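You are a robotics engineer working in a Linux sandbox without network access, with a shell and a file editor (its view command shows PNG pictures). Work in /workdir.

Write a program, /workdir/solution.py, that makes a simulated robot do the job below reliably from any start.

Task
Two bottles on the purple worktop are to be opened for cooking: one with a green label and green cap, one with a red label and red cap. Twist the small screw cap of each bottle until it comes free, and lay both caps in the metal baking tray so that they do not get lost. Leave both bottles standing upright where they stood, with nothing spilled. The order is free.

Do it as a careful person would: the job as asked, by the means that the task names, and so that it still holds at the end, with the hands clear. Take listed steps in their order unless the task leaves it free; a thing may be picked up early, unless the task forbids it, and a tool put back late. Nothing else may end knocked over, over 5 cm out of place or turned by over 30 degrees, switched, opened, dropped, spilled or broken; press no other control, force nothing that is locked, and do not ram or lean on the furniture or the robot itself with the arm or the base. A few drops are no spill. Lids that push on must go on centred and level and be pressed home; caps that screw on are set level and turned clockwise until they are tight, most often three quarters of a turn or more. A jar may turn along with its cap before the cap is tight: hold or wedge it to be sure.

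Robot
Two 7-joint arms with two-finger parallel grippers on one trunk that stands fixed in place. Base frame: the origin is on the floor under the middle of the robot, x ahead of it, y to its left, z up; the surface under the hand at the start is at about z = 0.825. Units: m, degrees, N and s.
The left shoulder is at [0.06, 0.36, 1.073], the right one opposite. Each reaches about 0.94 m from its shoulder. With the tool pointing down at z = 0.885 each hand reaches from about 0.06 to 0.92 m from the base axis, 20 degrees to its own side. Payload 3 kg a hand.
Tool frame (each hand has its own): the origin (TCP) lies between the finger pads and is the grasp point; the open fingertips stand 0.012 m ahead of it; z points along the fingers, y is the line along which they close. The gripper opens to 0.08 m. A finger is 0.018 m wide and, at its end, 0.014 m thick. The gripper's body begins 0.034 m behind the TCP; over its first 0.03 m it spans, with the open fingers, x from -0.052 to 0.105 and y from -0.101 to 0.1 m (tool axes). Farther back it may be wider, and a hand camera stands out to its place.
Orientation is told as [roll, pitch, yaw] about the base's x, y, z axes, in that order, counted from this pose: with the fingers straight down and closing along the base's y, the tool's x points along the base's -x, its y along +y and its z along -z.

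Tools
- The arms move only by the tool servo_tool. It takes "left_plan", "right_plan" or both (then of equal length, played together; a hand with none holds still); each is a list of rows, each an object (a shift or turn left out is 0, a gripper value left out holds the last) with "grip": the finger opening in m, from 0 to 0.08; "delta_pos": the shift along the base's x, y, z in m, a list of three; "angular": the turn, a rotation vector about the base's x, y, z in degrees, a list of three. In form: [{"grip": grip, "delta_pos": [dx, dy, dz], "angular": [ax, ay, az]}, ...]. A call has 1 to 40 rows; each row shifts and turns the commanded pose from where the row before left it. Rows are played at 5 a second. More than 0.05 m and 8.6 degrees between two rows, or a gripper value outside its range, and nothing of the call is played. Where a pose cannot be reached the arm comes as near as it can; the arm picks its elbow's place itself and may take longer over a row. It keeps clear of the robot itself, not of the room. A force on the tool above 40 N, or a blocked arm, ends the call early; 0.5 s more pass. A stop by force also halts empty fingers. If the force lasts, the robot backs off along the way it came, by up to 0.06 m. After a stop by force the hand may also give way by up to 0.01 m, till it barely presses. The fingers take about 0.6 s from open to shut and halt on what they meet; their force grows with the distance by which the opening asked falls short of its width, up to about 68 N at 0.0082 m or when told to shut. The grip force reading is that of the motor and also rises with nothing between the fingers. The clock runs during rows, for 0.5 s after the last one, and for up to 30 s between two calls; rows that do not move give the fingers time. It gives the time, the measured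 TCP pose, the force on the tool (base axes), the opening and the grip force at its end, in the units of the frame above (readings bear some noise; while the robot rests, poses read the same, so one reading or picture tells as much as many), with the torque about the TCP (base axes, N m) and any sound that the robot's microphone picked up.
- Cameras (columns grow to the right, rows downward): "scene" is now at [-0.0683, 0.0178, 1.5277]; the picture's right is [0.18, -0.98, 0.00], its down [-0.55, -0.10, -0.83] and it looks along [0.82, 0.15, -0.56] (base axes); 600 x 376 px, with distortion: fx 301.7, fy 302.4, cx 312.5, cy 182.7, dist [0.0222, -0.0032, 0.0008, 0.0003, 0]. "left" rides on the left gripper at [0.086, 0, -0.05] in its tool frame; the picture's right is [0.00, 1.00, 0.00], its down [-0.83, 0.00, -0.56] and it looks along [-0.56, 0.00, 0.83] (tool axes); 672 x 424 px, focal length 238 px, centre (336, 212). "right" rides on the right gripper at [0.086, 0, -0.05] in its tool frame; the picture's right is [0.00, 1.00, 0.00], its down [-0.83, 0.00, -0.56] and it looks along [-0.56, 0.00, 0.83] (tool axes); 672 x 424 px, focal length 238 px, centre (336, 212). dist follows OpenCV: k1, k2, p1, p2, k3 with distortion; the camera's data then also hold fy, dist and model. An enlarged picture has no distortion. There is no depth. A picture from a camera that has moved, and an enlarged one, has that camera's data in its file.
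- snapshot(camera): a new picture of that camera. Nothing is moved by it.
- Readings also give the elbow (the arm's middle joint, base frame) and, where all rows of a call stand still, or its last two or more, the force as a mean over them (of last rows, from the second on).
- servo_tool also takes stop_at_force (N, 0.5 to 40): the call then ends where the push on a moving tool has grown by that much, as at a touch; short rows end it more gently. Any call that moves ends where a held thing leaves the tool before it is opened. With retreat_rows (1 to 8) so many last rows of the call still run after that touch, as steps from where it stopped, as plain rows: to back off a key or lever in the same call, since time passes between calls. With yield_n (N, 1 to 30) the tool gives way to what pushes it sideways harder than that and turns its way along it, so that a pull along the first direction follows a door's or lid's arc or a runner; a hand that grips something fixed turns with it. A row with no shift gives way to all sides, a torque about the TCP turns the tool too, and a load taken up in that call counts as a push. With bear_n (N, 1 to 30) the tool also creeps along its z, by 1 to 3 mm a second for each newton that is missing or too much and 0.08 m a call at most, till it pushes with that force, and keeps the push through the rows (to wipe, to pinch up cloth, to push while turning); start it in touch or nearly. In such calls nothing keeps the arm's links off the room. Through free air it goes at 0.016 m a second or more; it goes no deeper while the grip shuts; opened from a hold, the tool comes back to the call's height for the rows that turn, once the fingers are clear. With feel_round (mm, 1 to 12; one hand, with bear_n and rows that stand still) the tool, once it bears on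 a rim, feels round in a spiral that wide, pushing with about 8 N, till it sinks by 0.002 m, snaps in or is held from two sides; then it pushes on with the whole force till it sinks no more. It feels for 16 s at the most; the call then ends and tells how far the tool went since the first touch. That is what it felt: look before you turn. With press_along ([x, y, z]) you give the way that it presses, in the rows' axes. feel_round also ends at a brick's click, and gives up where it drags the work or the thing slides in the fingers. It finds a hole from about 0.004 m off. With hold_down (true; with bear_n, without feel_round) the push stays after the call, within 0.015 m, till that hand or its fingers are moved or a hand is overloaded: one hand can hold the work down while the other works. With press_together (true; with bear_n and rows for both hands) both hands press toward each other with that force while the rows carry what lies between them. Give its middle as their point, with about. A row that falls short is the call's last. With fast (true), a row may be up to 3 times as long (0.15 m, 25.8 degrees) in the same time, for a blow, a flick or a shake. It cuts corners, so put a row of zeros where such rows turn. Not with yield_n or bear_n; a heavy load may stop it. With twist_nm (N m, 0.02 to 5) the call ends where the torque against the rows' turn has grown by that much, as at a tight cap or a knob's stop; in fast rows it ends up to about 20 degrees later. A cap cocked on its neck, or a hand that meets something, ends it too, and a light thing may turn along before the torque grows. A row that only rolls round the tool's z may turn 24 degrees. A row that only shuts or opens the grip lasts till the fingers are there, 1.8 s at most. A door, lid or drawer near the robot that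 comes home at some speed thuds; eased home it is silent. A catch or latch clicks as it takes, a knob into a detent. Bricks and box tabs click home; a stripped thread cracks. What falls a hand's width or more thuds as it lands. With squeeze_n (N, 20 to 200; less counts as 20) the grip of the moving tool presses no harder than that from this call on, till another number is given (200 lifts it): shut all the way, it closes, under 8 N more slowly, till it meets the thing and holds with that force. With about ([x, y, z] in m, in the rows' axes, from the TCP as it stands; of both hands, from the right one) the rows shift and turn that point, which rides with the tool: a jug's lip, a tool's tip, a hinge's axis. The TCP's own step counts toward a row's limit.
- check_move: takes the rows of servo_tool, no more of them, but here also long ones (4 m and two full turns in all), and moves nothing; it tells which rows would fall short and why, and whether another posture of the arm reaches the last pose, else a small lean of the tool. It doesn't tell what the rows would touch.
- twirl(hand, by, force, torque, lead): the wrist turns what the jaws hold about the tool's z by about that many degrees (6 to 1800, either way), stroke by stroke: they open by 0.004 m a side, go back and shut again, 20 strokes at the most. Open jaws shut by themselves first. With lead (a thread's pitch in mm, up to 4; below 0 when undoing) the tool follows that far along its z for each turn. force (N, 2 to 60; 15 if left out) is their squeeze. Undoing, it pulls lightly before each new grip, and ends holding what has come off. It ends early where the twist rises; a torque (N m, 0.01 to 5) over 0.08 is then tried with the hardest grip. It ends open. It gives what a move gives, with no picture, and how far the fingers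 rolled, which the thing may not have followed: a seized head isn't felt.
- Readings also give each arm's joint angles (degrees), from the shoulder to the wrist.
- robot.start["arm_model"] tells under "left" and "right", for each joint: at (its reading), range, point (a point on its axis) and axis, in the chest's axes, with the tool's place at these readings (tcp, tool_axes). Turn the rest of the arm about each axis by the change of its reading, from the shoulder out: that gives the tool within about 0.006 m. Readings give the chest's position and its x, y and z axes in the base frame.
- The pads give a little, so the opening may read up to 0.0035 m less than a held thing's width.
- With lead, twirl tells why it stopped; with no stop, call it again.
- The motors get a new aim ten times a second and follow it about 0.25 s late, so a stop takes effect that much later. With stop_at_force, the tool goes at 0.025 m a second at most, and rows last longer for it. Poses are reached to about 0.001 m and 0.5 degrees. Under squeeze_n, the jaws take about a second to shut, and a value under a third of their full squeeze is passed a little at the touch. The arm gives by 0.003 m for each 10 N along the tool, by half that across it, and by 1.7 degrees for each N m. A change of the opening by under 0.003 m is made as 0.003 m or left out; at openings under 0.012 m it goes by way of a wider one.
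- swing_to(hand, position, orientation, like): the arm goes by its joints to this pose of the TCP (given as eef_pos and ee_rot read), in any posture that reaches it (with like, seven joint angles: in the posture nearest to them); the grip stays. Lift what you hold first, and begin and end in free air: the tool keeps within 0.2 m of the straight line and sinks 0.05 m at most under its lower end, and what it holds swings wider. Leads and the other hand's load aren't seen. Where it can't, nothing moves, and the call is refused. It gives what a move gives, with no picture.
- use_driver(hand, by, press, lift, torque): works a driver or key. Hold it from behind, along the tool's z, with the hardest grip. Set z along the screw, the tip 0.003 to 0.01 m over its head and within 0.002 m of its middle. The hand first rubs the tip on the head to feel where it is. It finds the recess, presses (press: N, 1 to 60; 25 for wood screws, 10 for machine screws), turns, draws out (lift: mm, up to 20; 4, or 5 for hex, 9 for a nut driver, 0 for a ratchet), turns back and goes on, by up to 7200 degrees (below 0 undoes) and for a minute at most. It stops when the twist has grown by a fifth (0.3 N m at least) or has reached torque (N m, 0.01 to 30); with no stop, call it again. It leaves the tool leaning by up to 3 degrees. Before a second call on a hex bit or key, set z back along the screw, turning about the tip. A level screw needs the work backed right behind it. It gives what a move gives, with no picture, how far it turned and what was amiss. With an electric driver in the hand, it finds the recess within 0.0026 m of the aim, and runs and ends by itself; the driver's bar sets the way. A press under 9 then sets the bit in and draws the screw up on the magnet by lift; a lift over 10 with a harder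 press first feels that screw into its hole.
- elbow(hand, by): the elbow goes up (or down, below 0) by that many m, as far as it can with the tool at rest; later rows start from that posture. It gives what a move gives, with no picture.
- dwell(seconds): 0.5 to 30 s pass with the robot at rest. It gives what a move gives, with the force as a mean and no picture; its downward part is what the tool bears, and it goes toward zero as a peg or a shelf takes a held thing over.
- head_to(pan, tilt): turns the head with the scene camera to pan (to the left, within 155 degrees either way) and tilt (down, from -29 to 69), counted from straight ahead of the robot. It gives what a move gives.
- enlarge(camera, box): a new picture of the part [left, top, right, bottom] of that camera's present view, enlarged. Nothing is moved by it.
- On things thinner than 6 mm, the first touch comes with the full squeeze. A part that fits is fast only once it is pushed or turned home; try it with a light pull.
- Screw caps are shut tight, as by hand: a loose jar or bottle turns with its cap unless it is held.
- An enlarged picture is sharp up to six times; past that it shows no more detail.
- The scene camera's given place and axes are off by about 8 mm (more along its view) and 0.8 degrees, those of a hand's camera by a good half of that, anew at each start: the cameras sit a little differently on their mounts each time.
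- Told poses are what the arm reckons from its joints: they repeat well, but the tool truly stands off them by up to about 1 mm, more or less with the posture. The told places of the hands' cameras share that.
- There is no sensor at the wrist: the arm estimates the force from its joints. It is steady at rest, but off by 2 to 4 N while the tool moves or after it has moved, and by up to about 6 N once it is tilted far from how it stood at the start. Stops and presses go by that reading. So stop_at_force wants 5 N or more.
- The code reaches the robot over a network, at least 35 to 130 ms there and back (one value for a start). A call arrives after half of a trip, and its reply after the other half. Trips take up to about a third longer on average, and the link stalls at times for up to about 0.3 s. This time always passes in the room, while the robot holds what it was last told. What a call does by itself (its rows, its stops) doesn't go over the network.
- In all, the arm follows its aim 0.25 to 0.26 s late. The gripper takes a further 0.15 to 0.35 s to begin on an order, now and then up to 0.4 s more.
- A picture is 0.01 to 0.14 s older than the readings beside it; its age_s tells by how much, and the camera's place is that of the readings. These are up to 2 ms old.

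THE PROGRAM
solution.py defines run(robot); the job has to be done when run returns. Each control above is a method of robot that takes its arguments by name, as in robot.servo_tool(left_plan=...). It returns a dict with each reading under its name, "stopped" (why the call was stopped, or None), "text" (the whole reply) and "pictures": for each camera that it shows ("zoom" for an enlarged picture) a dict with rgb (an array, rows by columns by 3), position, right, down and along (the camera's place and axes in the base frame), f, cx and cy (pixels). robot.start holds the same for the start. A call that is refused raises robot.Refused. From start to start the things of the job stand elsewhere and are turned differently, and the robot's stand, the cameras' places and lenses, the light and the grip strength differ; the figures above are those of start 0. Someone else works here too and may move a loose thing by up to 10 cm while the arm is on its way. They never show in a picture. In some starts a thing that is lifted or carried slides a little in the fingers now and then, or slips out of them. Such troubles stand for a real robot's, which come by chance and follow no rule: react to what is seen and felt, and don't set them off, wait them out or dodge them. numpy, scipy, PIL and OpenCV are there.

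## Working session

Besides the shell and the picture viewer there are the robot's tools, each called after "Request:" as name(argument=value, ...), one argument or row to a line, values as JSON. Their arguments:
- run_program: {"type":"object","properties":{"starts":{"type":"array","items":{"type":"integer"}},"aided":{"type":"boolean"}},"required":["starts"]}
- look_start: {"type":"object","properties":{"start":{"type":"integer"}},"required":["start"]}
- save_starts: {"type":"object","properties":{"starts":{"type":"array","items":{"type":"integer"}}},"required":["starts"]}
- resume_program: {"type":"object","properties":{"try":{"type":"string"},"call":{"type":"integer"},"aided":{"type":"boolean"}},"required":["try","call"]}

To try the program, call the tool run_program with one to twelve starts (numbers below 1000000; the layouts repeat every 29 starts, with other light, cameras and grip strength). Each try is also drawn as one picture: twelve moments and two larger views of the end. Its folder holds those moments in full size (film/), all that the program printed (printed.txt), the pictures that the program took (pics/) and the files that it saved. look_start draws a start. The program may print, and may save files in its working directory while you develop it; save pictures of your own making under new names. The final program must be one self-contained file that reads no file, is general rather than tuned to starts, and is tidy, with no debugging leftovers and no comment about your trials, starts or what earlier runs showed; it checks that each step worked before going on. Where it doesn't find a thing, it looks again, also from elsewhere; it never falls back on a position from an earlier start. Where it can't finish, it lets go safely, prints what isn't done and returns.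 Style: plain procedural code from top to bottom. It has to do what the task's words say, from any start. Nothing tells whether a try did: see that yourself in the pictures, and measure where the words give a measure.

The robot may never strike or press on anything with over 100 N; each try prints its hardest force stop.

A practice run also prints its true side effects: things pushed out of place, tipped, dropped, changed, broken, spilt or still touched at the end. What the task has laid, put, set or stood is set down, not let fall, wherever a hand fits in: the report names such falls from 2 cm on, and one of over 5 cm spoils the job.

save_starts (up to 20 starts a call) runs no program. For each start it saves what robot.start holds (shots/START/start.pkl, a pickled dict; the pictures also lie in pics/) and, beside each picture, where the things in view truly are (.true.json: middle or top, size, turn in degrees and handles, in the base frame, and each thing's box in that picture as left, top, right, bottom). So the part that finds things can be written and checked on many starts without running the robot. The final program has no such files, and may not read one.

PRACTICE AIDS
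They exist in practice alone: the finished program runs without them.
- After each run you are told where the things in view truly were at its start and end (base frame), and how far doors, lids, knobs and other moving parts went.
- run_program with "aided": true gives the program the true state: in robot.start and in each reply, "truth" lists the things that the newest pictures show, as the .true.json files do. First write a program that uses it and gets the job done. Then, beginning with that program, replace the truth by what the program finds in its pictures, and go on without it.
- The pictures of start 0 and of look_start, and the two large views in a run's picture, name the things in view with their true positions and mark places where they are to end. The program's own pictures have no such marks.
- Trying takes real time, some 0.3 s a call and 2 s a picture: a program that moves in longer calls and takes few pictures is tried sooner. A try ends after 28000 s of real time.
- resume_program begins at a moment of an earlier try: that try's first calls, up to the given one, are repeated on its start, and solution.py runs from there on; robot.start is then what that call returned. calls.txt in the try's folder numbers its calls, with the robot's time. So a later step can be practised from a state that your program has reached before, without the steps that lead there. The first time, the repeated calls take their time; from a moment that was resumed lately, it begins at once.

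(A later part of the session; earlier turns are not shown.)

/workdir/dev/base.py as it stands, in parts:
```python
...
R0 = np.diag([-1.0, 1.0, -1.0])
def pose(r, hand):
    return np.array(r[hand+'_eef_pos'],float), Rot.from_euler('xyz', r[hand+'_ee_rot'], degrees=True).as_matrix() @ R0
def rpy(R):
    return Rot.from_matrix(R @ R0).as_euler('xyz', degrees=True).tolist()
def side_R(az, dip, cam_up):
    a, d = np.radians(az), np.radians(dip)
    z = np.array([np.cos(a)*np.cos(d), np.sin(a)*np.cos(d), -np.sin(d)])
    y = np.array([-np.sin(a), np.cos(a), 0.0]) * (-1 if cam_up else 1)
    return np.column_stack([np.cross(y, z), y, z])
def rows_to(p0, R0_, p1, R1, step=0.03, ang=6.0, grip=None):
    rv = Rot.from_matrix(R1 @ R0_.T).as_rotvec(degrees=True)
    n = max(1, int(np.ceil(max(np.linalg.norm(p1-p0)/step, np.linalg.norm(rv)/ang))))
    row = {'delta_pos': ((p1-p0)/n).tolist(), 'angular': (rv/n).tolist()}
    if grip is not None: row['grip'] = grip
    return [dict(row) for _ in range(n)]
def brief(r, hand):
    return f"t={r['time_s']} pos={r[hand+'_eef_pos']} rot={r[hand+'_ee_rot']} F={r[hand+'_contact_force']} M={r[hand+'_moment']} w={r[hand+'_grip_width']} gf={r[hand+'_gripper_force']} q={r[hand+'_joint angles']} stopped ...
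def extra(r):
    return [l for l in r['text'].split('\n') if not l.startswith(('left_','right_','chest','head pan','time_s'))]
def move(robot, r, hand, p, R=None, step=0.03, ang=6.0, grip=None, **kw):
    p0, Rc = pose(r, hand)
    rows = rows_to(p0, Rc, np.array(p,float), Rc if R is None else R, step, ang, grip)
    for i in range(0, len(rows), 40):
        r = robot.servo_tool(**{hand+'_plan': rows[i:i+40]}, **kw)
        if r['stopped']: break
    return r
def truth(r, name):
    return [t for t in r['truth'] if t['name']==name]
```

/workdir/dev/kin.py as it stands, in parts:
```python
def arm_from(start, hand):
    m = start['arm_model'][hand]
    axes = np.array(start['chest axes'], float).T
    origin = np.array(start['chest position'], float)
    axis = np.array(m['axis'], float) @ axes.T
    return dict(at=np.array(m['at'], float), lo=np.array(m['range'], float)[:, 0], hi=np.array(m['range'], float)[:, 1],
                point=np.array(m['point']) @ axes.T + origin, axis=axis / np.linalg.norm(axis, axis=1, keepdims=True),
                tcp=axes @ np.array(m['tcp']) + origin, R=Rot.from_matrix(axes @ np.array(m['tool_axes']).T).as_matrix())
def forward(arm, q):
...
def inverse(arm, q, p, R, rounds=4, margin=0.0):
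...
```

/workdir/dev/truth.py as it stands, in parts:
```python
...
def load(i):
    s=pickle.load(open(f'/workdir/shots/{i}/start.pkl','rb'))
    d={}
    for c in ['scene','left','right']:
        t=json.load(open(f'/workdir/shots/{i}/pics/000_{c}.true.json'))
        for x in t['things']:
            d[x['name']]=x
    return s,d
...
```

```bash
cd /workdir; cat > dev/t2.py <<'E'
exec(open('dev/base.py').read()); exec(open('dev/kin.py').read())
np.set_printoptions(precision=3, suppress=True, linewidth=200)
s=pickle.load(open('shots/0/start.pkl','rb'))
L=arm_from(s,'left'); Rr=arm_from(s,'right')
rng=np.random.default_rng(0)
offs=[0,10,20,30,40,50,60,75,90]
for dip in [0,10,20,30,40]:
  print('dip',dip,'  offs',offs)
  for r in [0.45,0.5,0.55,0.6,0.65,0.7,0.75,0.8,0.85,0.88,0.9,0.92]:
    line=[]
    for off in offs:
        p=np.array([0.06+r,0.36,0.955])
        q,e=inverse(L,rng.uniform(L['lo'],L['hi'],(250,7)),p,side_R(-off,dip,False),40,0)
        _,_,pts,_=forward(L,q)
        ok=(e<1e-3)&(pts[:,4,2]>0.90)&(pts[:,3,2]>1.0)
        if not ok.any(): line.append('        .       '); continue
        q=q[ok]; pts=pts[ok]; m=np.minimum(q-L['lo'],L['hi']-q).min(1); i=m.argmax()
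        line.append('%2d(%4d,%3d,%3d)'%(m[i],q[i,4],q[i,5],(pts[i,4,2]-0.825)*1000))
    print('%.2f'%r,' '.join(line))
E
python3 dev/t2.py
```

```text
dip 0   offs [0, 10, 20, 30, 40, 50, 60, 75, 90]
0.45 10(-153, 50,150) 11( 150, 35,156) 10( 135, 52,213) 15( 120, 51,217) 20(  94, 16,217) 21(  88, 51,214) 26(  90, 83,212) 36(  87,111,211) 48(  83,130,212)
0.50  7(-156, 50,145)  9( 154, 62,212) 19( 140, 59,217) 23( 123, 50,217) 27( 103, 37,217) 29(  90, 50,214) 34(  89, 77,210) 44(  88,106,208) 56(  76,113,208)
0.55  4(-159, 49,142)  8( 155, 36,159) 21( 142, 59,217) 30( 127, 57,217) 34( 109, 52,216) 38(  90, 48,213) 42(  91, 76,208) 53(  89,102,205) 64(  67, 98,201)
0.60  2( 160, 47,140)  6( 157, 34,156) 21( 142, 53,217) 34( 129, 58,217) 42( 112, 56,215) 47(  89, 45,211) 51(  88, 68,206) 62(  90, 99,202) 58(  74,104,198)
0.65  1(-162, 45,141)  6( 157, 33,162) 21( 142, 49,217) 35( 127, 52,217) 47( 114, 58,213) 55( 106, 70,207) 61(  89, 69,203) 59(  85, 91,197) 51(  75,103,192)
0.70  0(-163, 42,141)  6( 157, 47,212) 22( 141, 44,217) 37( 126, 48,216) 50( 113, 55,211) 59( 104, 66,204) 60( 101, 81,198) 52(  89, 92,192) 42(  79,104,185)
0.75  0( 163, 38,143)  7( 156, 42,212) 23( 140, 42,218) 39( 124, 44,215) 49( 104, 43,210) 56( 105, 66,200) 53( 103, 80,193) 44(  87, 89,185) 28(  79,104,172)
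0.80  0(-163, 33,146)  8( 155, 36,213) 27( 136, 34,218) 45( 118, 37,214) 51( 111, 52,203) 49( 110, 69,193) 44( 108, 82,185) 32(  90, 90,174)         .       
0.85  2(-161, 27,151) 12( 151, 29,214) 33( 130, 28,217) 42( 116, 38,208) 40( 101, 44,198) 39( 116, 70,183) 32( 102, 75,175)         .                .       
0.88  3( 160, 23,159) 15( 148, 24,216) 35( 127, 27,215) 39( 120, 41,201) 37( 120, 56,187) 31( 112, 66,176)         .                .                .       
0.90  6(-157, 19,169) 20( 143, 20,217) 34( 128, 28,210) 35( 120, 41,196) 31( 116, 53,182) 20( 108, 62,166)         .                .                .       
0.92  8(-151, 12,188) 24( 137, 17,217) 29( 131, 30,201) 28( 128, 43,184) 19( 115, 50,169)         .                .                .                .       
dip 10   offs [0, 10, 20, 30, 40, 50, 60, 75, 90]
0.45         .         3( 160, 52,251) 12( 143, 47,252) 17( 126, 29,250) 21( 104,  8,252) 20(  88, 41,246) 25(  90, 77,243) 34(  91,113,244) 46(  84,128,247)
0.50         .         2( 161, 49,249) 18( 145, 50,252) 24( 127, 37,252) 27( 106, 28,252) 28(  94, 51,245) 33(  89, 70,242) 42(  91,106,241) 54(  86,123,243)
0.55         .         1( 162, 48,251) 18( 145, 44,252) 32( 128, 42,252) 34( 109, 41,249) 37(  91, 42,244) 41(  92, 72,240) 51(  90, 99,238) 62(  70, 98,236)
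0.60         .         0( 163, 46,252) 18( 145, 41,252) 35( 128, 41,251) 43( 109, 41,248) 46(  85, 35,242) 50(  89, 66,237) 61(  90, 95,234) 62(  68, 95,231)
0.65         .         1( 162, 43,252) 18( 145, 39,252) 37( 125, 35,251) 52( 111, 47,244) 56(  89, 42,239) 60(  89, 66,234) 63(  82, 85,229) 55(  69, 96,226)
0.70         .         1( 162, 39,252) 20( 143, 33,252) 40( 123, 32,250) 55( 106, 39,243) 64(  99, 56,234) 63(  93, 69,229) 56(  78, 81,224) 46(  70, 97,219)
0.75         .         2( 161, 34,252) 22( 141, 28,252) 45( 118, 27,249) 57( 106, 42,237) 60( 102, 60,229) 56(  98, 74,223) 47(  77, 80,217) 34(  71, 98,208)
0.80         .         4( 159, 30,251) 28( 135, 21,252) 49( 114, 29,243) 55( 108, 47,230) 52( 102, 60,222) 47(  91, 68,216) 36(  80, 83,206)         .       
0.85         .         8( 155, 19,252) 38( 124, 14,250) 47( 115, 34,232) 46( 108, 48,220) 42(  99, 58,212) 35(  89, 68,205)         .                .       
0.88         .        14( 149, 13,252) 40( 123, 21,239) 42( 119, 38,221) 39( 106, 47,213) 33( 104, 61,203) 17(  90, 69,186)         .                .       
0.90  5(   0,-27, 79) 26( 137,  5,251) 37( 126, 25,226) 36( 107, 32,217) 33( 106, 47,205) 24(  85, 54,193)         .                .                .       
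0.92         .        25( 138, 13,218) 29( 121, 23,213) 29( 110, 34,204) 22( 101, 46,191)         .                .                .                .       
dip 20   offs [0, 10, 20, 30, 40, 50, 60, 75, 90]
0.45         .         4( 159, 49,268) 15( 145, 36,283) 20( 131, 21,283) 23( 112,  3,283) 20(  91, 43,273) 24(  90, 73,271) 33(  89,105,273) 44(  87,129,277)
0.50         .         4( 159, 46,270) 19( 144, 45,277) 25( 127, 33,281) 29( 106, 12,282) 28(  90, 39,272) 32(  90, 69,269) 41(  88, 98,270) 52(  80,110,273)
0.55         .         5( 158, 48,261) 20( 143, 44,276) 34( 127, 33,280) 37( 104, 19,279) 37(  90, 38,270) 41(  89, 65,266) 50(  90, 97,267) 61(  80,107,270)
0.60         .         6( 157, 44,261) 20( 143, 39,277) 38( 125, 29,280) 46(  99, 13,278) 46(  90, 40,267) 50(  90, 66,263) 60(  89, 92,263) 67(  63, 87,261)
0.65  0( 163, 43,202)  7( 156, 41,260) 22( 141, 36,275) 41( 122, 24,279) 54( 102, 30,271) 55(  90, 43,263) 60(  90, 65,260) 67(  76, 77,258) 59(  61, 86,255)
0.70  2(-161, 40,198)  9( 154, 38,256) 24( 139, 31,275) 46( 117, 17,279) 63( 100, 32,266) 66(  90, 45,259) 66(  86, 62,255) 59(  74, 75,252) 51(  62, 89,250)
0.75  4(-159, 34,202) 12( 151, 33,256) 28( 135, 23,275) 51( 112, 22,271) 62(  98, 35,259) 62(  96, 54,252) 58(  80, 58,249) 51(  73, 77,245) 38(  61, 92,240)
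0.80  8( 155, 28,205) 16( 147, 25,258) 35( 128,  8,281) 54( 109, 27,259) 57( 101, 42,250) 54(  93, 53,245) 49(  79, 60,241) 39(  76, 81,236)         .       
0.85 14(-149, 19,206) 24( 139, 13,262) 47( 116, 16,258) 49( 111, 34,243) 47(  97, 42,239) 44(  91, 54,235) 37(  83, 65,230)         .                .       
0.88 23( 140,  9,216) 37( 126,  8,252) 42( 116, 22,239) 42( 102, 30,235) 40(  93, 42,230) 35(  81, 51,225) 18(  58, 63,209)         .                .       
0.90 26( 108, -5,216) 33( 116,  9,230) 36( 113, 23,227) 37(  97, 30,226) 34(  86, 40,222) 25(  80, 54,213)         .                .                .       
0.92 22(  32,-10,136) 25(  89,  5,202) 29(  91, 17,214) 29(  87, 29,213) 21(  69, 40,204)         .                .                .                .       
dip 30   offs [0, 10, 20, 30, 40, 50, 60, 75, 90]
0.45 12( 151, 46,227) 14( 149, 37,286) 19( 142, 24,307) 23(-133, 11,179) 26(-113, -4,163) 20(  92, 46,293) 24(  90, 72,293) 32(  88,101,297) 42(  83,117,303)
0.50 13(-150, 48,223) 17( 146, 45,267) 25( 138, 30,300) 29( 124, 19,306) 31(-102, -1,159) 28(  92, 45,291) 32(  87, 64,291) 40(  91,100,295) 50(  72, 96,298)
0.55 14(-149, 46,226) 18( 145, 43,266) 29( 134, 40,286) 37( 121, 21,302) 37(  98, 17,297) 37(  89, 40,289) 41(  90, 67,289) 49(  91, 97,292) 60(  79,103,296)
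0.60 16(-147, 41,232) 20( 143, 40,267) 30( 133, 38,284) 46( 117, 19,300) 45(  92, 14,293) 46(  88, 42,286) 50(  90, 66,285) 59(  89, 92,288) 69(  65, 86,289)
0.65 18(-145, 39,228) 22( 141, 37,264) 33( 130, 34,282) 51( 112, 18,295) 54(  94, 26,286) 56(  86, 42,282) 60(  89, 65,282) 69(  71, 71,282) 63(  56, 80,282)
0.70 21( 142, 34,228) 25( 138, 31,265) 37( 126, 23,287) 55( 107, 22,286) 64(  94, 32,280) 66(  89, 49,277) 68(  78, 55,276) 62(  68, 70,276) 54(  57, 83,277)
0.75 25( 138, 26,234) 30( 133, 22,269) 45( 118, 14,286) 58( 103, 25,276) 65(  95, 39,272) 63(  83, 45,270) 60(  75, 55,269) 53(  68, 73,270) 43(  56, 87,268)
0.80 33( 130, 15,238) 40( 123, 14,266) 52( 111, 20,267) 58(  97, 27,265) 57(  86, 35,263) 55(  79, 46,262) 51(  69, 55,261) 42(  63, 74,260)         .       
0.85 36(-113,  9,223) 45( 109, 13,244) 49(  96, 16,251) 49(  81, 22,251) 48(  77, 35,251) 44(  72, 47,251) 38(  68, 60,250)         .                .       
0.88 35(  88,  2,204) 40(  90,  8,228) 42(  83, 15,237) 42(  77, 25,240) 40(  75, 38,242) 35(  68, 50,241)         .                .                .       
0.90 32( -63,  0,183) 36(  62,  3,206) 37(  75, 16,225) 36(  67, 25,230) 33(  70, 39,233) 19(  29, 49,221)         .                .                .       
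0.92 29(   0,  0,157) 29(  40,  5,185) 30(  55, 16,207) 28(  58, 28,217)         .                .                .                .                .       
dip 40   offs [0, 10, 20, 30, 40, 50, 60, 75, 90]
0.45 18( 137, 26,278) 21(-141, 18,267) 24( 138, 10,326) 28(-133,  0,235) 19( -89, 12,195) 21(  90, 50,307) 24(  90, 75,310) 31(  88,100,317) 40(  78,105,323)
0.50 27( 136, 24,280) 28(-135, 21,256) 31(-131, 11,242) 34(-119,  1,221) 28(  92, 22,307) 29(  86, 43,305) 33(  87, 66,308) 40(  93,103,315) 48(  71, 91,319)
0.55 33( 130, 35,258) 34( 128, 30,286) 38(-123, 15,230) 39( 107,  8,314) 36(  89, 23,304) 38(  90, 50,303) 42(  84, 61,306) 49(  89, 93,312) 58(  75, 95,317)
0.60 35(-128, 35,254) 38( 125, 30,281) 46( 117, 18,303) 46( 101, 16,304) 45(  90, 29,299) 47(  89, 51,300) 51(  90, 70,303) 59(  84, 85,309) 67(  65, 84,311)
0.65 39( 124, 23,262) 42( 121, 21,284) 52( 111, 20,294) 54(  97, 21,295) 55(  90, 35,294) 57(  90, 54,296) 61(  92, 72,299) 69(  71, 71,303) 66(  51, 74,303)
0.70 44( 119, 27,250) 49( 114, 17,279) 57( 106, 24,283) 64(  99, 32,286) 65(  86, 35,288) 68(  86, 51,291) 69(  63, 46,290) 64(  58, 63,294) 58(  49, 77,298)
0.75 50( 109, 17,249) 55( 108, 22,263) 59( 104, 30,272) 60(  99, 38,277) 65(  81, 35,281) 64(  66, 39,281) 61(  63, 51,285) 55(  55, 66,288) 46(  47, 81,291)
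0.80 47( -96, 14,236) 47( 102, 24,251) 56(  91, 23,263) 58(  81, 27,269) 57(  71, 34,272) 55(  64, 43,274) 52(  58, 53,277) 43(  52, 70,280)         .       
0.85 43( -72, 10,219) 43(  67, 10,233) 49(  69, 18,246) 49(  58, 23,251) 47(  61, 35,260) 44(  66, 50,266) 38(  52, 58,266)         .                .       
0.88 40( -43,  7,204) 42(  45, 10,217) 43(  45, 16,230) 42(  51, 26,243) 39(  52, 37,250) 34(  47, 49,254)         .                .                .       
0.90 38(   1,  7,195) 38(  14, 10,202) 37(  40, 19,224) 35(  45, 29,236) 31(  48, 42,243)         .                .                .                .       
0.92 31(   0, 13,195) 30(  18, 16,203) 29(  28, 24,215) 22(  17, 35,221)         .                .                .                .                .       
```

```bash
cd /workdir; cat >> dev/base.py <<'E'
def tb(r, names=('verjuice bottle','vinegar bottle','lid')):
    return ' | '.join(f"{t['name'][:4]} {t['centre']} y{t['yaw']} t{t['tilt']}" for t in r.get('truth',[]) if t['name'] in names)
def log(tag, r, hand):
    print(tag, brief(r,hand), extra(r), '\n     ', tb(r))
E
cat dev/base.py dev/kin.py > solution.py; cat >> solution.py <<'E'
def run(robot):
    r = robot.start
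    L = arm_from(r,'left')
    b = np.array(truth(r,'verjuice bottle')[0]['centre']); b[2]=0.95
    r = move(robot, r, 'right', [0.50,-0.35,1.28])
    R = side_R(-60, 12, False); d = np.array([np.cos(np.radians(-60)), np.sin(np.radians(-60)),0])
    pre = b - 0.12*d
    q,e = inverse(L,[0,20,20,123,125,41,-157],pre+[0,0,0.2],R,40,5); print(q,e)
    r = robot.swing_to(hand='left', position=(pre+[0,0,0.2]).tolist(), orientation=rpy(R), like=q[0].tolist()); log('swing',r,'left')
    r = move(robot, r, 'left', pre, R); log('pre',r,'left')
    robot.snapshot(camera='left')
    for back in (0.012,0.008,0.005,0.003):
        r = move(robot, r, 'left', b-back*d, R, step=0.015); log(f'in{back}',r,'left')
    robot.snapshot(camera='left')
    r = robot.servo_tool(left_plan=[{'grip':0.0}], squeeze_n=50); log('grip',r,'left')
    r = robot.dwell(seconds=1); log('dwell',r,'left')
    c = np.array([b[0],b[1],1.068])
    r = move(robot, r, 'right', c+[0,0,0.12], R0); log('above',r,'right')
    robot.snapshot(camera='right'); robot.snapshot(camera='scene')
    r = move(robot, r, 'right', c+[0,0,0.03], R0, grip=0.05); log('above',r,'right')
    robot.snapshot(camera='right')
    r = move(robot, r, 'right', c+[0,0,0.003], R0, step=0.01); log('at',r,'right')
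    robot.snapshot(camera='right')
    print(robot.check_move(right_plan=[{'angular':[0,0,30]}]*7)['text'])
    print(robot.check_move(right_plan=[{'angular':[0,0,-30]}]*7)['text'])
    r = robot.servo_tool(right_plan=[{'grip':0.0}], squeeze_n=40); log('grip',r,'right')
    for k in range(8):
        r = robot.servo_tool(right_plan=[{'angular':[0,0,3 if k<4 else 8]}]*2); log('turn',r,'right'); print('     left', r['left_contact_force'], r['left_moment'], r['left_grip_width'], r['left_gripper_force'])
    robot.snapshot(camera='scene')
    r = robot.twirl(hand='right', by=-720, force=25, lead=-3); log('twirl',r,'right')
    robot.snapshot(camera='scene');robot.snapshot(camera='right')
E
```

```text
(no output)
```

Request:
run_program(
  starts=[7],
  aided=true,
)

```text
start 7: the program ran to its end; ended at 55 s after 33 calls; force stops 0; side effects: bottle is still touched; bottle/cap is still touched; picture: runs/004_start7/film.png
truly, at the start (base frame, m): verjuice bottle middle [0.63, 0.046, 0.949], turned 170.0 degrees; baking tray middle [0.765, -0.524, 0.837], turned -54.0 degrees; vinegar bottle middle [0.94, -0.171, 0.949], turned 21.0 degrees; lid middle [0.63, 0.046, 1.068], turned 170.0 degrees; heater adapter cord middle [0.888, -0.609, 1.296]; lid middle [0.94, -0.171, 1.068], turned 21.0 degrees
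truly, at the end (base frame, m): verjuice bottle middle [0.631, 0.046, 0.949], turned 169.0 degrees; baking tray middle [0.765, -0.524, 0.837], turned -54.0 degrees; vinegar bottle middle [0.94, -0.171, 0.949], turned 21.0 degrees; lid middle [0.631, 0.047, 1.077], turned -123.0 degrees
6, 0.949] y170.0 t0 | vine [0.94, -0.171, 0.949] y21.0 t0 | lid [0.631, 0.046, 1.069] y-168.0 t0 | lid [0.94, -0.171, 1.068] y21.0 t0
     left [0.1, 2.2, -0.1] [0.11, 0.2, 0.13] 0.0635 52.3
turn t=28.4 pos=[0.6298, 0.0465, 1.0718] rot=[0.0, 0.3, 40.3] F=[-1.6, -1.1, 2.6] M=[0.09, -0.36, -0.08] w=0.0334 gf=37.6 q=[19.3, 29.7, 21.6, 78.6, -11.0, 74.0, 1.1] stopped=None ["right joints allow a turn about the tool's z of: [120.0, -220.0]"] 
      verj [0.63, 0.046, 0.949] y170.0 t0 | vine [0.94, -0.171, 0.949] y21.0 t0 | lid [0.63, 0.046, 1.069] y-151.0 t0 | lid [0.94, -0.171, 1.068] y21.0 t0
     left [-0.1, 2.7, 0.0] [0.1, 0.16, -0.06] 0.0635 51.7
turn t=29.3 pos=[0.6301, 0.0464, 1.0721] rot=[-0.1, 0.3, 56.0] F=[0.0, 1.0, 3.0] M=[-0.22, -0.13, -0.14] w=0.0334 gf=37.2 q=[17.7, 30.0, 23.8, 78.7, -12.2, 74.1, -14.0] stopped=None ["right joints allow a turn about the tool's z of: [140.0, -210.0]"] 
      verj [0.63, 0.046, 0.949] y169.0 t0 | vine [0.94, -0.171, 0.949] y21.0 t0 | lid [0.63, 0.046, 1.069] y-135.0 t0 | lid [0.94, -0.171, 1.068] y21.0 t0
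     left [-0.2, 2.9, -0.1] [0.1, 0.14, -0.07] 0.0635 52.1
turn t=30.3 pos=[0.6302, 0.0463, 1.0722] rot=[-0.1, 0.3, 72.0] F=[0.3, 0.5, 3.1] M=[-0.02, -0.12, -0.19] w=0.0334 gf=37.2 q=[16.1, 30.4, 26.0, 78.7, -13.5, 74.2, -29.3] stopped=None ["right joints allow a turn about the tool's z of: [160.0, -190.0]"] 
      verj [0.63, 0.046, 0.949] y169.0 t0 | vine [0.94, -0.171, 0.949] y21.0 t0 | lid [0.63, 0.046, 1.069] y-119.0 t0 | lid [0.94, -0.171, 1.068] y21.0 t0
     left [-0.9, 3.2, -0.2] [0.13, 0.08, -0.04] 0.0635 52.1
turn t=31.2 pos=[0.6304, 0.0463, 1.0724] rot=[-0.1, 0.3, 88.3] F=[-0.1, 0.4, 2.2] M=[-0.2, -0.11, -0.1] w=0.0334 gf=37.2 q=[14.4, 30.8, 28.3, 78.6, -14.9, 74.3, -44.9] stopped=None ["right joints allow a turn about the tool's z of: [170.0, -180.0]"] 
      verj [0.63, 0.046, 0.949] y169.0 t0 | vine [0.94, -0.171, 0.949] y21.0 t0 | lid [0.63, 0.046, 1.069] y-103.0 t0 | lid [0.94, -0.171, 1.068] y21.0 t0
     left [-0.9, 3.5, -0.1] [0.17, 0.19, -0.07] 0.0635 52.0
twirl t=54.9 pos=[0.6306, 0.0475, 1.0804] rot=[-0.1, -0.1, -112.1] F=[-1.0, 1.5, -1.3] M=[-0.16, -0.22, -0.14] w=0.0334 gf=21.3 q=[0.8, 37.3, 49.6, 76.6, -28.0, 78.7, -198.0] stopped=it has come off its thread and is still held ['fingers rolled: -340.0', 'strokes: 3', 'stopped: it has come off its thread and is still held'] 
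      verj [0.631, 0.046, 0.949] y169.0 t0 | vine [0.94, -0.171, 0.949] y21.0 t0 | lid [0.631, 0.047, 1.077] y-123.0 t1
```

```bash
cd /workdir/runs/004_start7; sed -e 's/| vine [^|]*//; s/| lid \[0.94[^|]*//' printed.txt | head -42 | cut -c1-330; ls pics | tr '\n' ' '
cat > /workdir/dev/mont.py <<'E'
import sys
from PIL import Image, ImageDraw
cols=int(sys.argv[1]); sc=float(sys.argv[2]); fs=sys.argv[3:]
w,h=int(672*sc),int(424*sc)
im=Image.new('RGB',(w*cols,h*((len(fs)+cols-1)//cols)))
for i,f in enumerate(fs):
    a=Image.open(f).convert('RGB'); k=min(w/a.size[0],h/a.size[1]); a=a.resize((int(a.size[0]*k),int(a.size[1]*k)),Image.LANCZOS)
    ImageDraw.Draw(a).text((3,3),'/'.join(f.split('/')[-3:]),fill=(255,255,0))
    im.paste(a,((i%cols)*w,(i//cols)*h))
im.save('/workdir/dev/a.png')
E
python3 /workdir/dev/mont.py 3 0.9 $(ls pics/*.png | grep -v 000_)
```

```text
[[  -8.65496824  -15.52444093   19.67105196  140.17392958  108.46656885
    53.34665736 -125.39054107]] [2.13675694e-16]
swing t=5.4 pos=[0.57, 0.1498, 1.1497] rot=[-1.4, -78.0, -58.7] F=[-0.2, 0.4, 0.6] M=[0.16, 0.24, 0.19] w=0.0802 gf=0.1 q=[-5.8, -15.1, 17.0, 140.0, 108.1, 52.8, -125.4] stopped=None [] 
      verj [0.63, 0.046, 0.949] y170.0 t0 | lid [0.63, 0.046, 1.068] y170.0 t0
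pre t=7.4 pos=[0.5698, 0.1495, 0.9507] rot=[2.5, -78.4, -62.2] F=[0.4, 0.8, 0.8] M=[0.21, 0.24, 0.09] w=0.0802 gf=0.0 q=[-5.9, 10.5, 16.0, 141.5, 120.9, 59.3, -157.5] stopped=None ["left joints allow a turn about the tool's z of: [50.0, -360.0]"] 
      verj [0.63, 0.046, 0.949] y170.0 t0 | lid [0.63, 0.046, 1.068] y170.0 t0
in0.012 t=9.6 pos=[0.6244, 0.0567, 0.9497] rot=[0.5, -77.7, -60.9] F=[-0.3, 2.8, 0.1] M=[-0.07, 0.35, 0.13] w=0.0802 gf=0.0 q=[-1.4, 21.3, 22.5, 125.4, 126.2, 48.0, -157.7] stopped=None ["left joints allow a turn about the tool's z of: [50.0, -360.0]"] 
      verj [0.63, 0.046, 0.949] y170.0 t0 | lid [0.63, 0.046, 1.068] y170.0 t0 
in0.008 t=10.4 pos=[0.6256, 0.053, 0.9499] rot=[-2.8, -77.9, -57.1] F=[0.8, 1.8, 1.2] M=[0.03, 0.33, -0.11] w=0.0802 gf=0.1 q=[-1.1, 21.7, 22.7, 125.0, 127.2, 47.8, -157.6] stopped=None ["left joints allow a turn about the tool's z of: [50.0, -360.0]"] 
      verj [0.63, 0.046, 0.949] y170.0 t0 | lid [0.63, 0.046, 1.068] y170.0 t0 
in0.005 t=11.2 pos=[0.6275, 0.0508, 0.9504] rot=[2.2, -77.9, -62.0] F=[0.0, 2.8, 0.2] M=[0.1, 0.26, 0.0] w=0.0802 gf=0.1 q=[-0.8, 22.0, 22.6, 124.5, 127.5, 47.3, -158.6] stopped=None ["left joints allow a turn about the tool's z of: [50.0, -360.0]"] 
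      verj [0.63, 0.046, 0.949] y170.0 t0 | lid [0.63, 0.046, 1.068] y170.0 t0 
in0.003 t=11.9 pos=[0.6288, 0.0486, 0.9502] rot=[-2.1, -78.2, -57.9] F=[-0.2, 3.2, -0.3] M=[-0.06, 0.26, -0.12] w=0.0802 gf=0.0 q=[-0.8, 22.4, 22.7, 124.1, 127.4, 47.6, -157.8] stopped=None ["left joints allow a turn about the tool's z of: [50.0, -360.0]"] 
      verj [0.63, 0.046, 0.949] y170.0 t0 | lid [0.63, 0.046, 1.068] y170.0 t0 
grip t=13.9 pos=[0.6281, 0.048, 0.9501] rot=[-0.9, -78.3, -59.0] F=[-0.8, 2.4, -0.6] M=[-0.08, 0.18, -0.05] w=0.0635 gf=52.9 q=[-0.7, 22.4, 22.7, 124.2, 127.6, 47.7, -158.2] stopped=None ["left joints allow a turn about the tool's z of: [50.0, -360.0]"] 
      verj [0.63, 0.046, 0.949] y170.0 t0 | lid [0.631, 0.046, 1.069] y170.0 t0 
dwell t=15.4 pos=[0.6281, 0.0481, 0.9501] rot=[-0.9, -78.3, -59.0] F=[-0.9, 2.5, -0.6] M=[-0.08, 0.2, -0.07] w=0.0635 gf=52.5 q=[-0.7, 22.4, 22.7, 124.2, 127.6, 47.7, -158.2] stopped=None [] 
      verj [0.63, 0.046, 0.949] y170.0 t0 | lid [0.631, 0.046, 1.069] y170.0 t0 
above t=19.0 pos=[0.6302, 0.0459, 1.1893] rot=[0.0, -0.1, -0.1] F=[-1.4, -0.6, -0.9] M=[0.01, -0.38, -0.12] w=0.0802 gf=0.0 q=[25.1, 30.8, 16.5, 58.6, -8.5, 91.5, 39.2] stopped=None ["right joints allow a turn about the tool's z of: [80.0, -260.0]"] 
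      verj [0.63, 0.046, 0.949] y170.0 t0 | lid [0.63, 0.046, 1.069] y170.0 t0 
above t=20.5 pos=[0.6303, 0.0458, 1.0974] rot=[0.0, -0.1, 0.0] F=[-0.8, 0.1, 1.0] M=[0.02, -0.13, -0.04] w=0.0502 gf=0.1 q=[23.4, 28.4, 16.2, 76.1, -7.9, 76.6, 39.6] stopped=None ["right joints allow a turn about the tool's z of: [80.0, -260.0]"] 
      verj [0.63, 0.046, 0.949] y170.0 t0 | lid [0.63, 0.046, 1.069] y170.0 t0 
at t=21.8 pos=[0.6303, 0.046, 1.0706] rot=[0.0, -0.1, 0.0] F=[-1.7, 0.6, 1.0] M=[-0.17, -0.35, -0.04] w=0.0502 gf=0.0 q=[23.3, 28.7, 16.0, 79.4, -8.0, 72.9, 39.8] stopped=None ["right joints allow a turn about the tool's z of: [80.0, -260.0]"] 
      verj [0.63, 0.046, 0.949] y170.0 t0 | lid [0.631, 0.046, 1.069] y170.0 t0 
every row is in reach
right hand would fall short: row 4, 5, 6, 7 (row 4: joint 7 at its end (1 is at the shoulder); short by 0.0 m and 6.0 degrees; another posture of the arm reaches the last pose)
grip t=23.5 pos=[0.6299, 0.0465, 1.0714] rot=[0.0, 0.2, -0.1] F=[-1.6, 1.1, -0.1] M=[-0.03, -0.31, -0.05] w=0.0334 gf=36.5 q=[23.3, 28.9, 16.1, 79.0, -7.9, 73.3, 39.8] stopped=None ["right joints allow a turn about the tool's z of: [80.0, -260.0]"] 
      verj [0.63, 0.046, 0.949] y169.0 t0 | lid [0.631, 0.046, 1.069] y169.0 t0 
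turn t=24.5 pos=[0.6302, 0.0463, 1.0715] rot=[0.0, 0.3, 5.0] F=[-1.7, 1.9, 0.6] M=[-0.04, -0.29, -0.63] w=0.0334 gf=37.3 q=[22.8, 29.1, 16.7, 78.8, -8.2, 73.6, 34.9] stopped=None ["right joints allow a turn about the tool's z of: [90.0, -260.0]"] 
      verj [0.631, 0.046, 0.949] y171.0 t0 | lid [0.631, 0.046, 1.069] y174.0 t0 
     left [-1.3, -0.4, -0.2] [0.15, 0.24, 0.53] 0.0635 52.4
turn t=25.5 pos=[0.6299, 0.0466, 1.0715] rot=[0.0, 0.4, 11.1] F=[-2.2, 1.0, 2.5] M=[-0.15, -0.22, -0.56] w=0.0334 gf=37.7 q=[22.2, 29.3, 17.6, 78.6, -8.7, 73.8, 29.1] stopped=None ["right joints allow a turn about the tool's z of: [100.0, -250.0]"] 
      verj [0.63, 0.046, 0.949] y170.0 t0 | lid [0.631, 0.046, 1.069] y-180.0 t0 
     left [-1.3, 0.3, -0.3] [0.09, 0.22, 0.47] 0.0635 52.6
turn t=26.4 pos=[0.6303, 0.0466, 1.0716] rot=[0.0, 0.6, 17.6] F=[-2.5, -0.5, 2.2] M=[0.0, -0.24, -0.4] w=0.0334 gf=37.2 q=[21.6, 29.6, 18.5, 78.2, -9.2, 74.2, 22.8] stopped=None ["right joints allow a turn about the tool's z of: [100.0, -250.0]"] 
      verj [0.631, 0.046, 0.949] y170.0 t0 | lid [0.631, 0.046, 1.069] y-174.0 t0 
     left [-0.5, 1.6, -0.5] [-0.01, 0.34, 0.32] 0.0635 52.6
turn t=27.4 pos=[0.63, 0.0465, 1.0716] rot=[0.0, 0.4, 23.6] F=[-1.5, -0.1, 1.7] M=[0.1, -0.11, -0.31] w=0.0334 gf=36.8 q=[20.9, 29.5, 19.3, 78.5, -9.6, 74.0, 17.0] stopped=None ["right joints allow a turn about the tool's z of: [110.0, -240.0]"] 
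      verj [0.63, 0.046, 0.949] y170.0 t0 | lid [0.631, 0.046, 1.069] y-168.0 t0 
     left [0.1, 2.2, -0.1] [0.11, 0.2, 0.13] 0.0635 52.3
turn t=28.4 pos=[0.6298, 0.0465, 1.0718] rot=[0.0, 0.3, 40.3] F=[-1.6, -1.1, 2.6] M=[0.09, -0.36, -0.08] w=0.0334 gf=37.6 q=[19.3, 29.7, 21.6, 78.6, -11.0, 74.0, 1.1] stopped=None ["right joints allow a turn about the tool's z of: [120.0, -220.0]"] 
      verj [0.63, 0.046, 0.949] y170.0 t0 | lid [0.63, 0.046, 1.069] y-151.0 t0 
000_left.json 000_left.png 000_right.json 000_right.png 000_scene.json 000_scene.png 005_left.json 005_left.png 011_left.json 011_left.png 016_right.json 016_right.png 017_scene.json 017_scene.png 019_right.json 019_right.png 021_right.json 021_right.png 035_scene.json 035_scene.png 038_scene.json 038_scene.png 039_right.json 039_right.png 
```

View /workdir/dev/a.png

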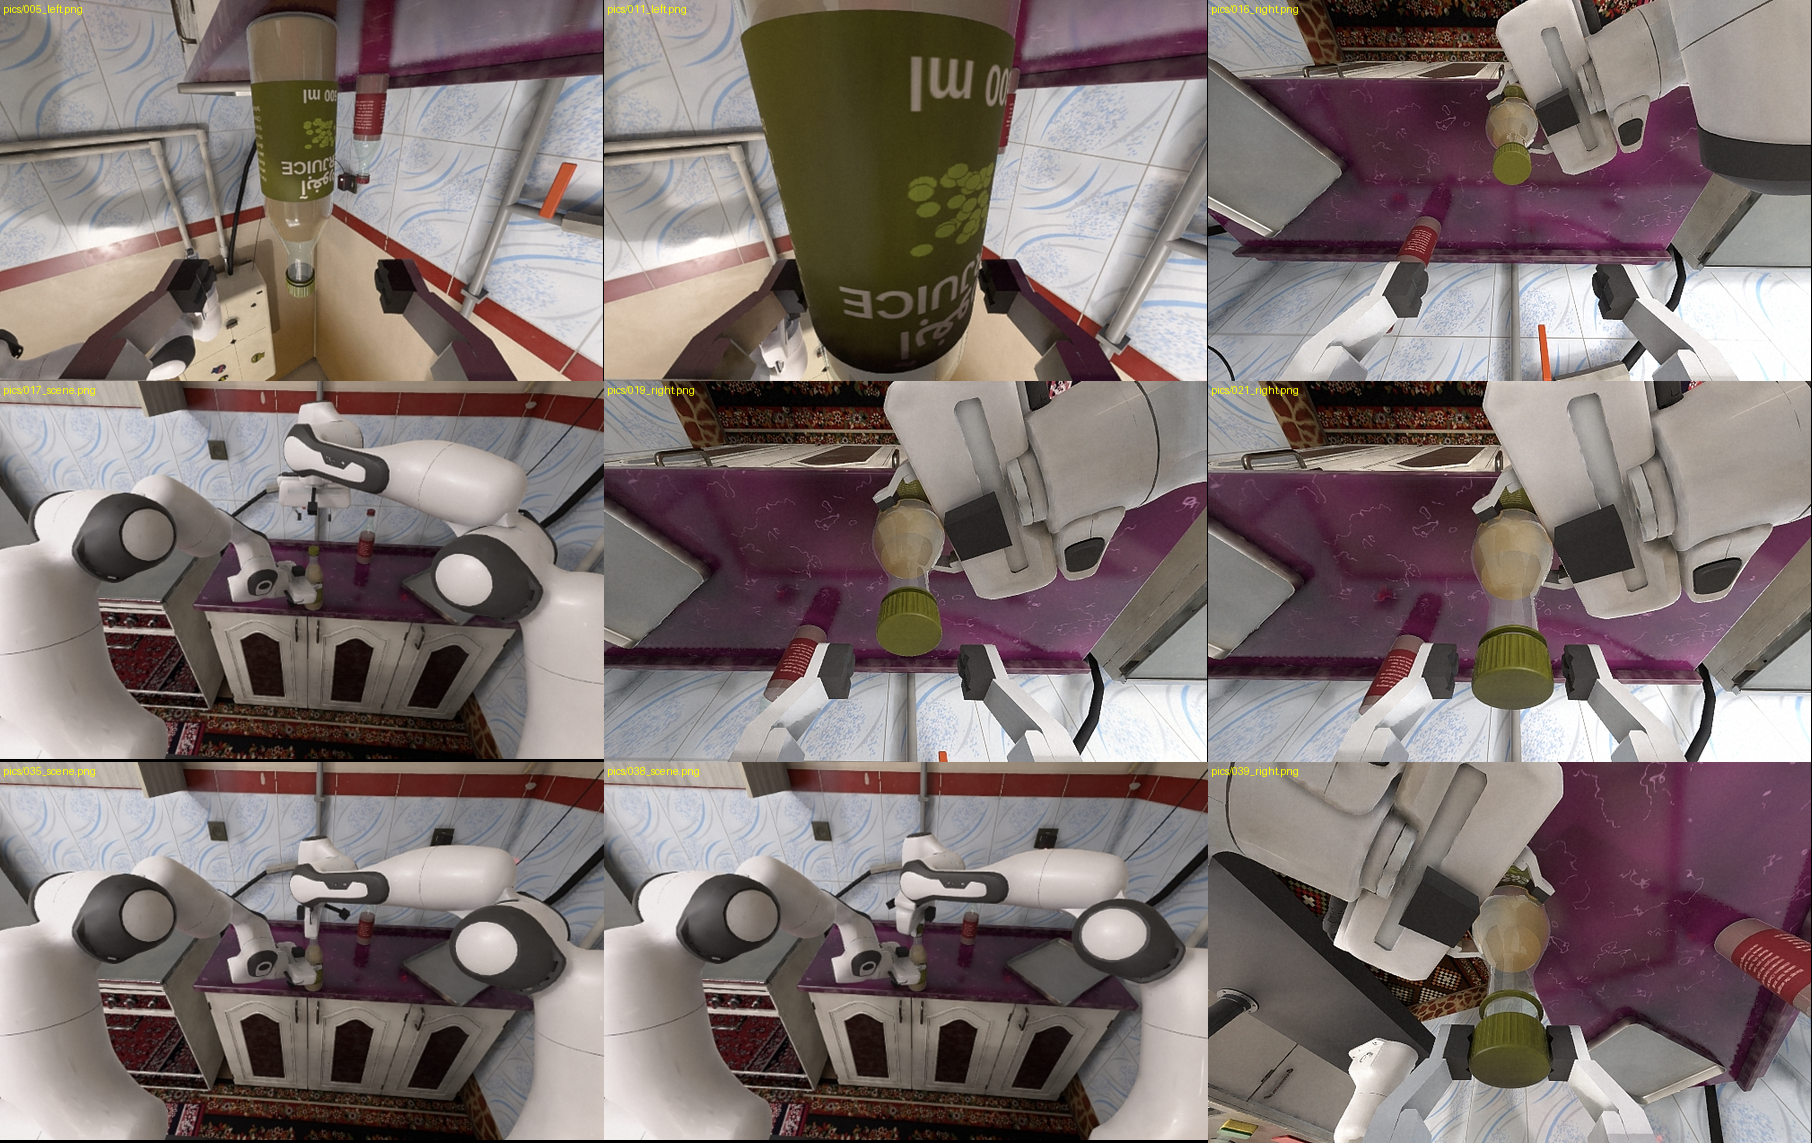

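```bash
cd /workdir; cat dev/base.py dev/kin.py > solution.py; cat >> solution.py <<'E'
VIEWS = [((0.50,0.30,1.27),(0,0,0)), ((0.50,0.36,1.25),(0,0,-45)), ((0.60,0.30,1.22),(0,22,-10)), ((0.52,0.24,1.25),(0,0,35)), ((0.48,0.27,1.22),(-20,-12,0))]
def run(robot):
    r = robot.start
    aim = {h: pose(r,h) for h in ('left','right')}
    for p,e in VIEWS:
        tgt = {'left': (np.array(p), Rot.from_euler('xyz',e,degrees=True).as_matrix()@R0),
               'right': (np.array(p)*[1,-1,1], Rot.from_euler('xyz',np.array(e)*[-1,1,-1],degrees=True).as_matrix()@R0)}
        n = max(len(rows_to(*aim[h], *tgt[h], 0.04, 8)) for h in aim)
        plans = {}
        for h in aim:
            rv = Rot.from_matrix(tgt[h][1] @ aim[h][1].T).as_rotvec(degrees=True)
            plans[h+'_plan'] = [{'delta_pos': ((tgt[h][0]-aim[h][0])/n).tolist(), 'angular': (rv/n).tolist()}]*n + [{}]
        r = robot.servo_tool(**plans); aim = tgt
        print(r['stopped'], list(r['pictures']), r['left_eef_pos'], r['right_eef_pos'], [x for x in extra(r) if 'allow' not in x])
        robot.snapshot(camera='left'); robot.snapshot(camera='right')
    robot.head_to(pan=-5, tilt=40); robot.snapshot(camera='scene')
E
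```

```text
(no output)
```

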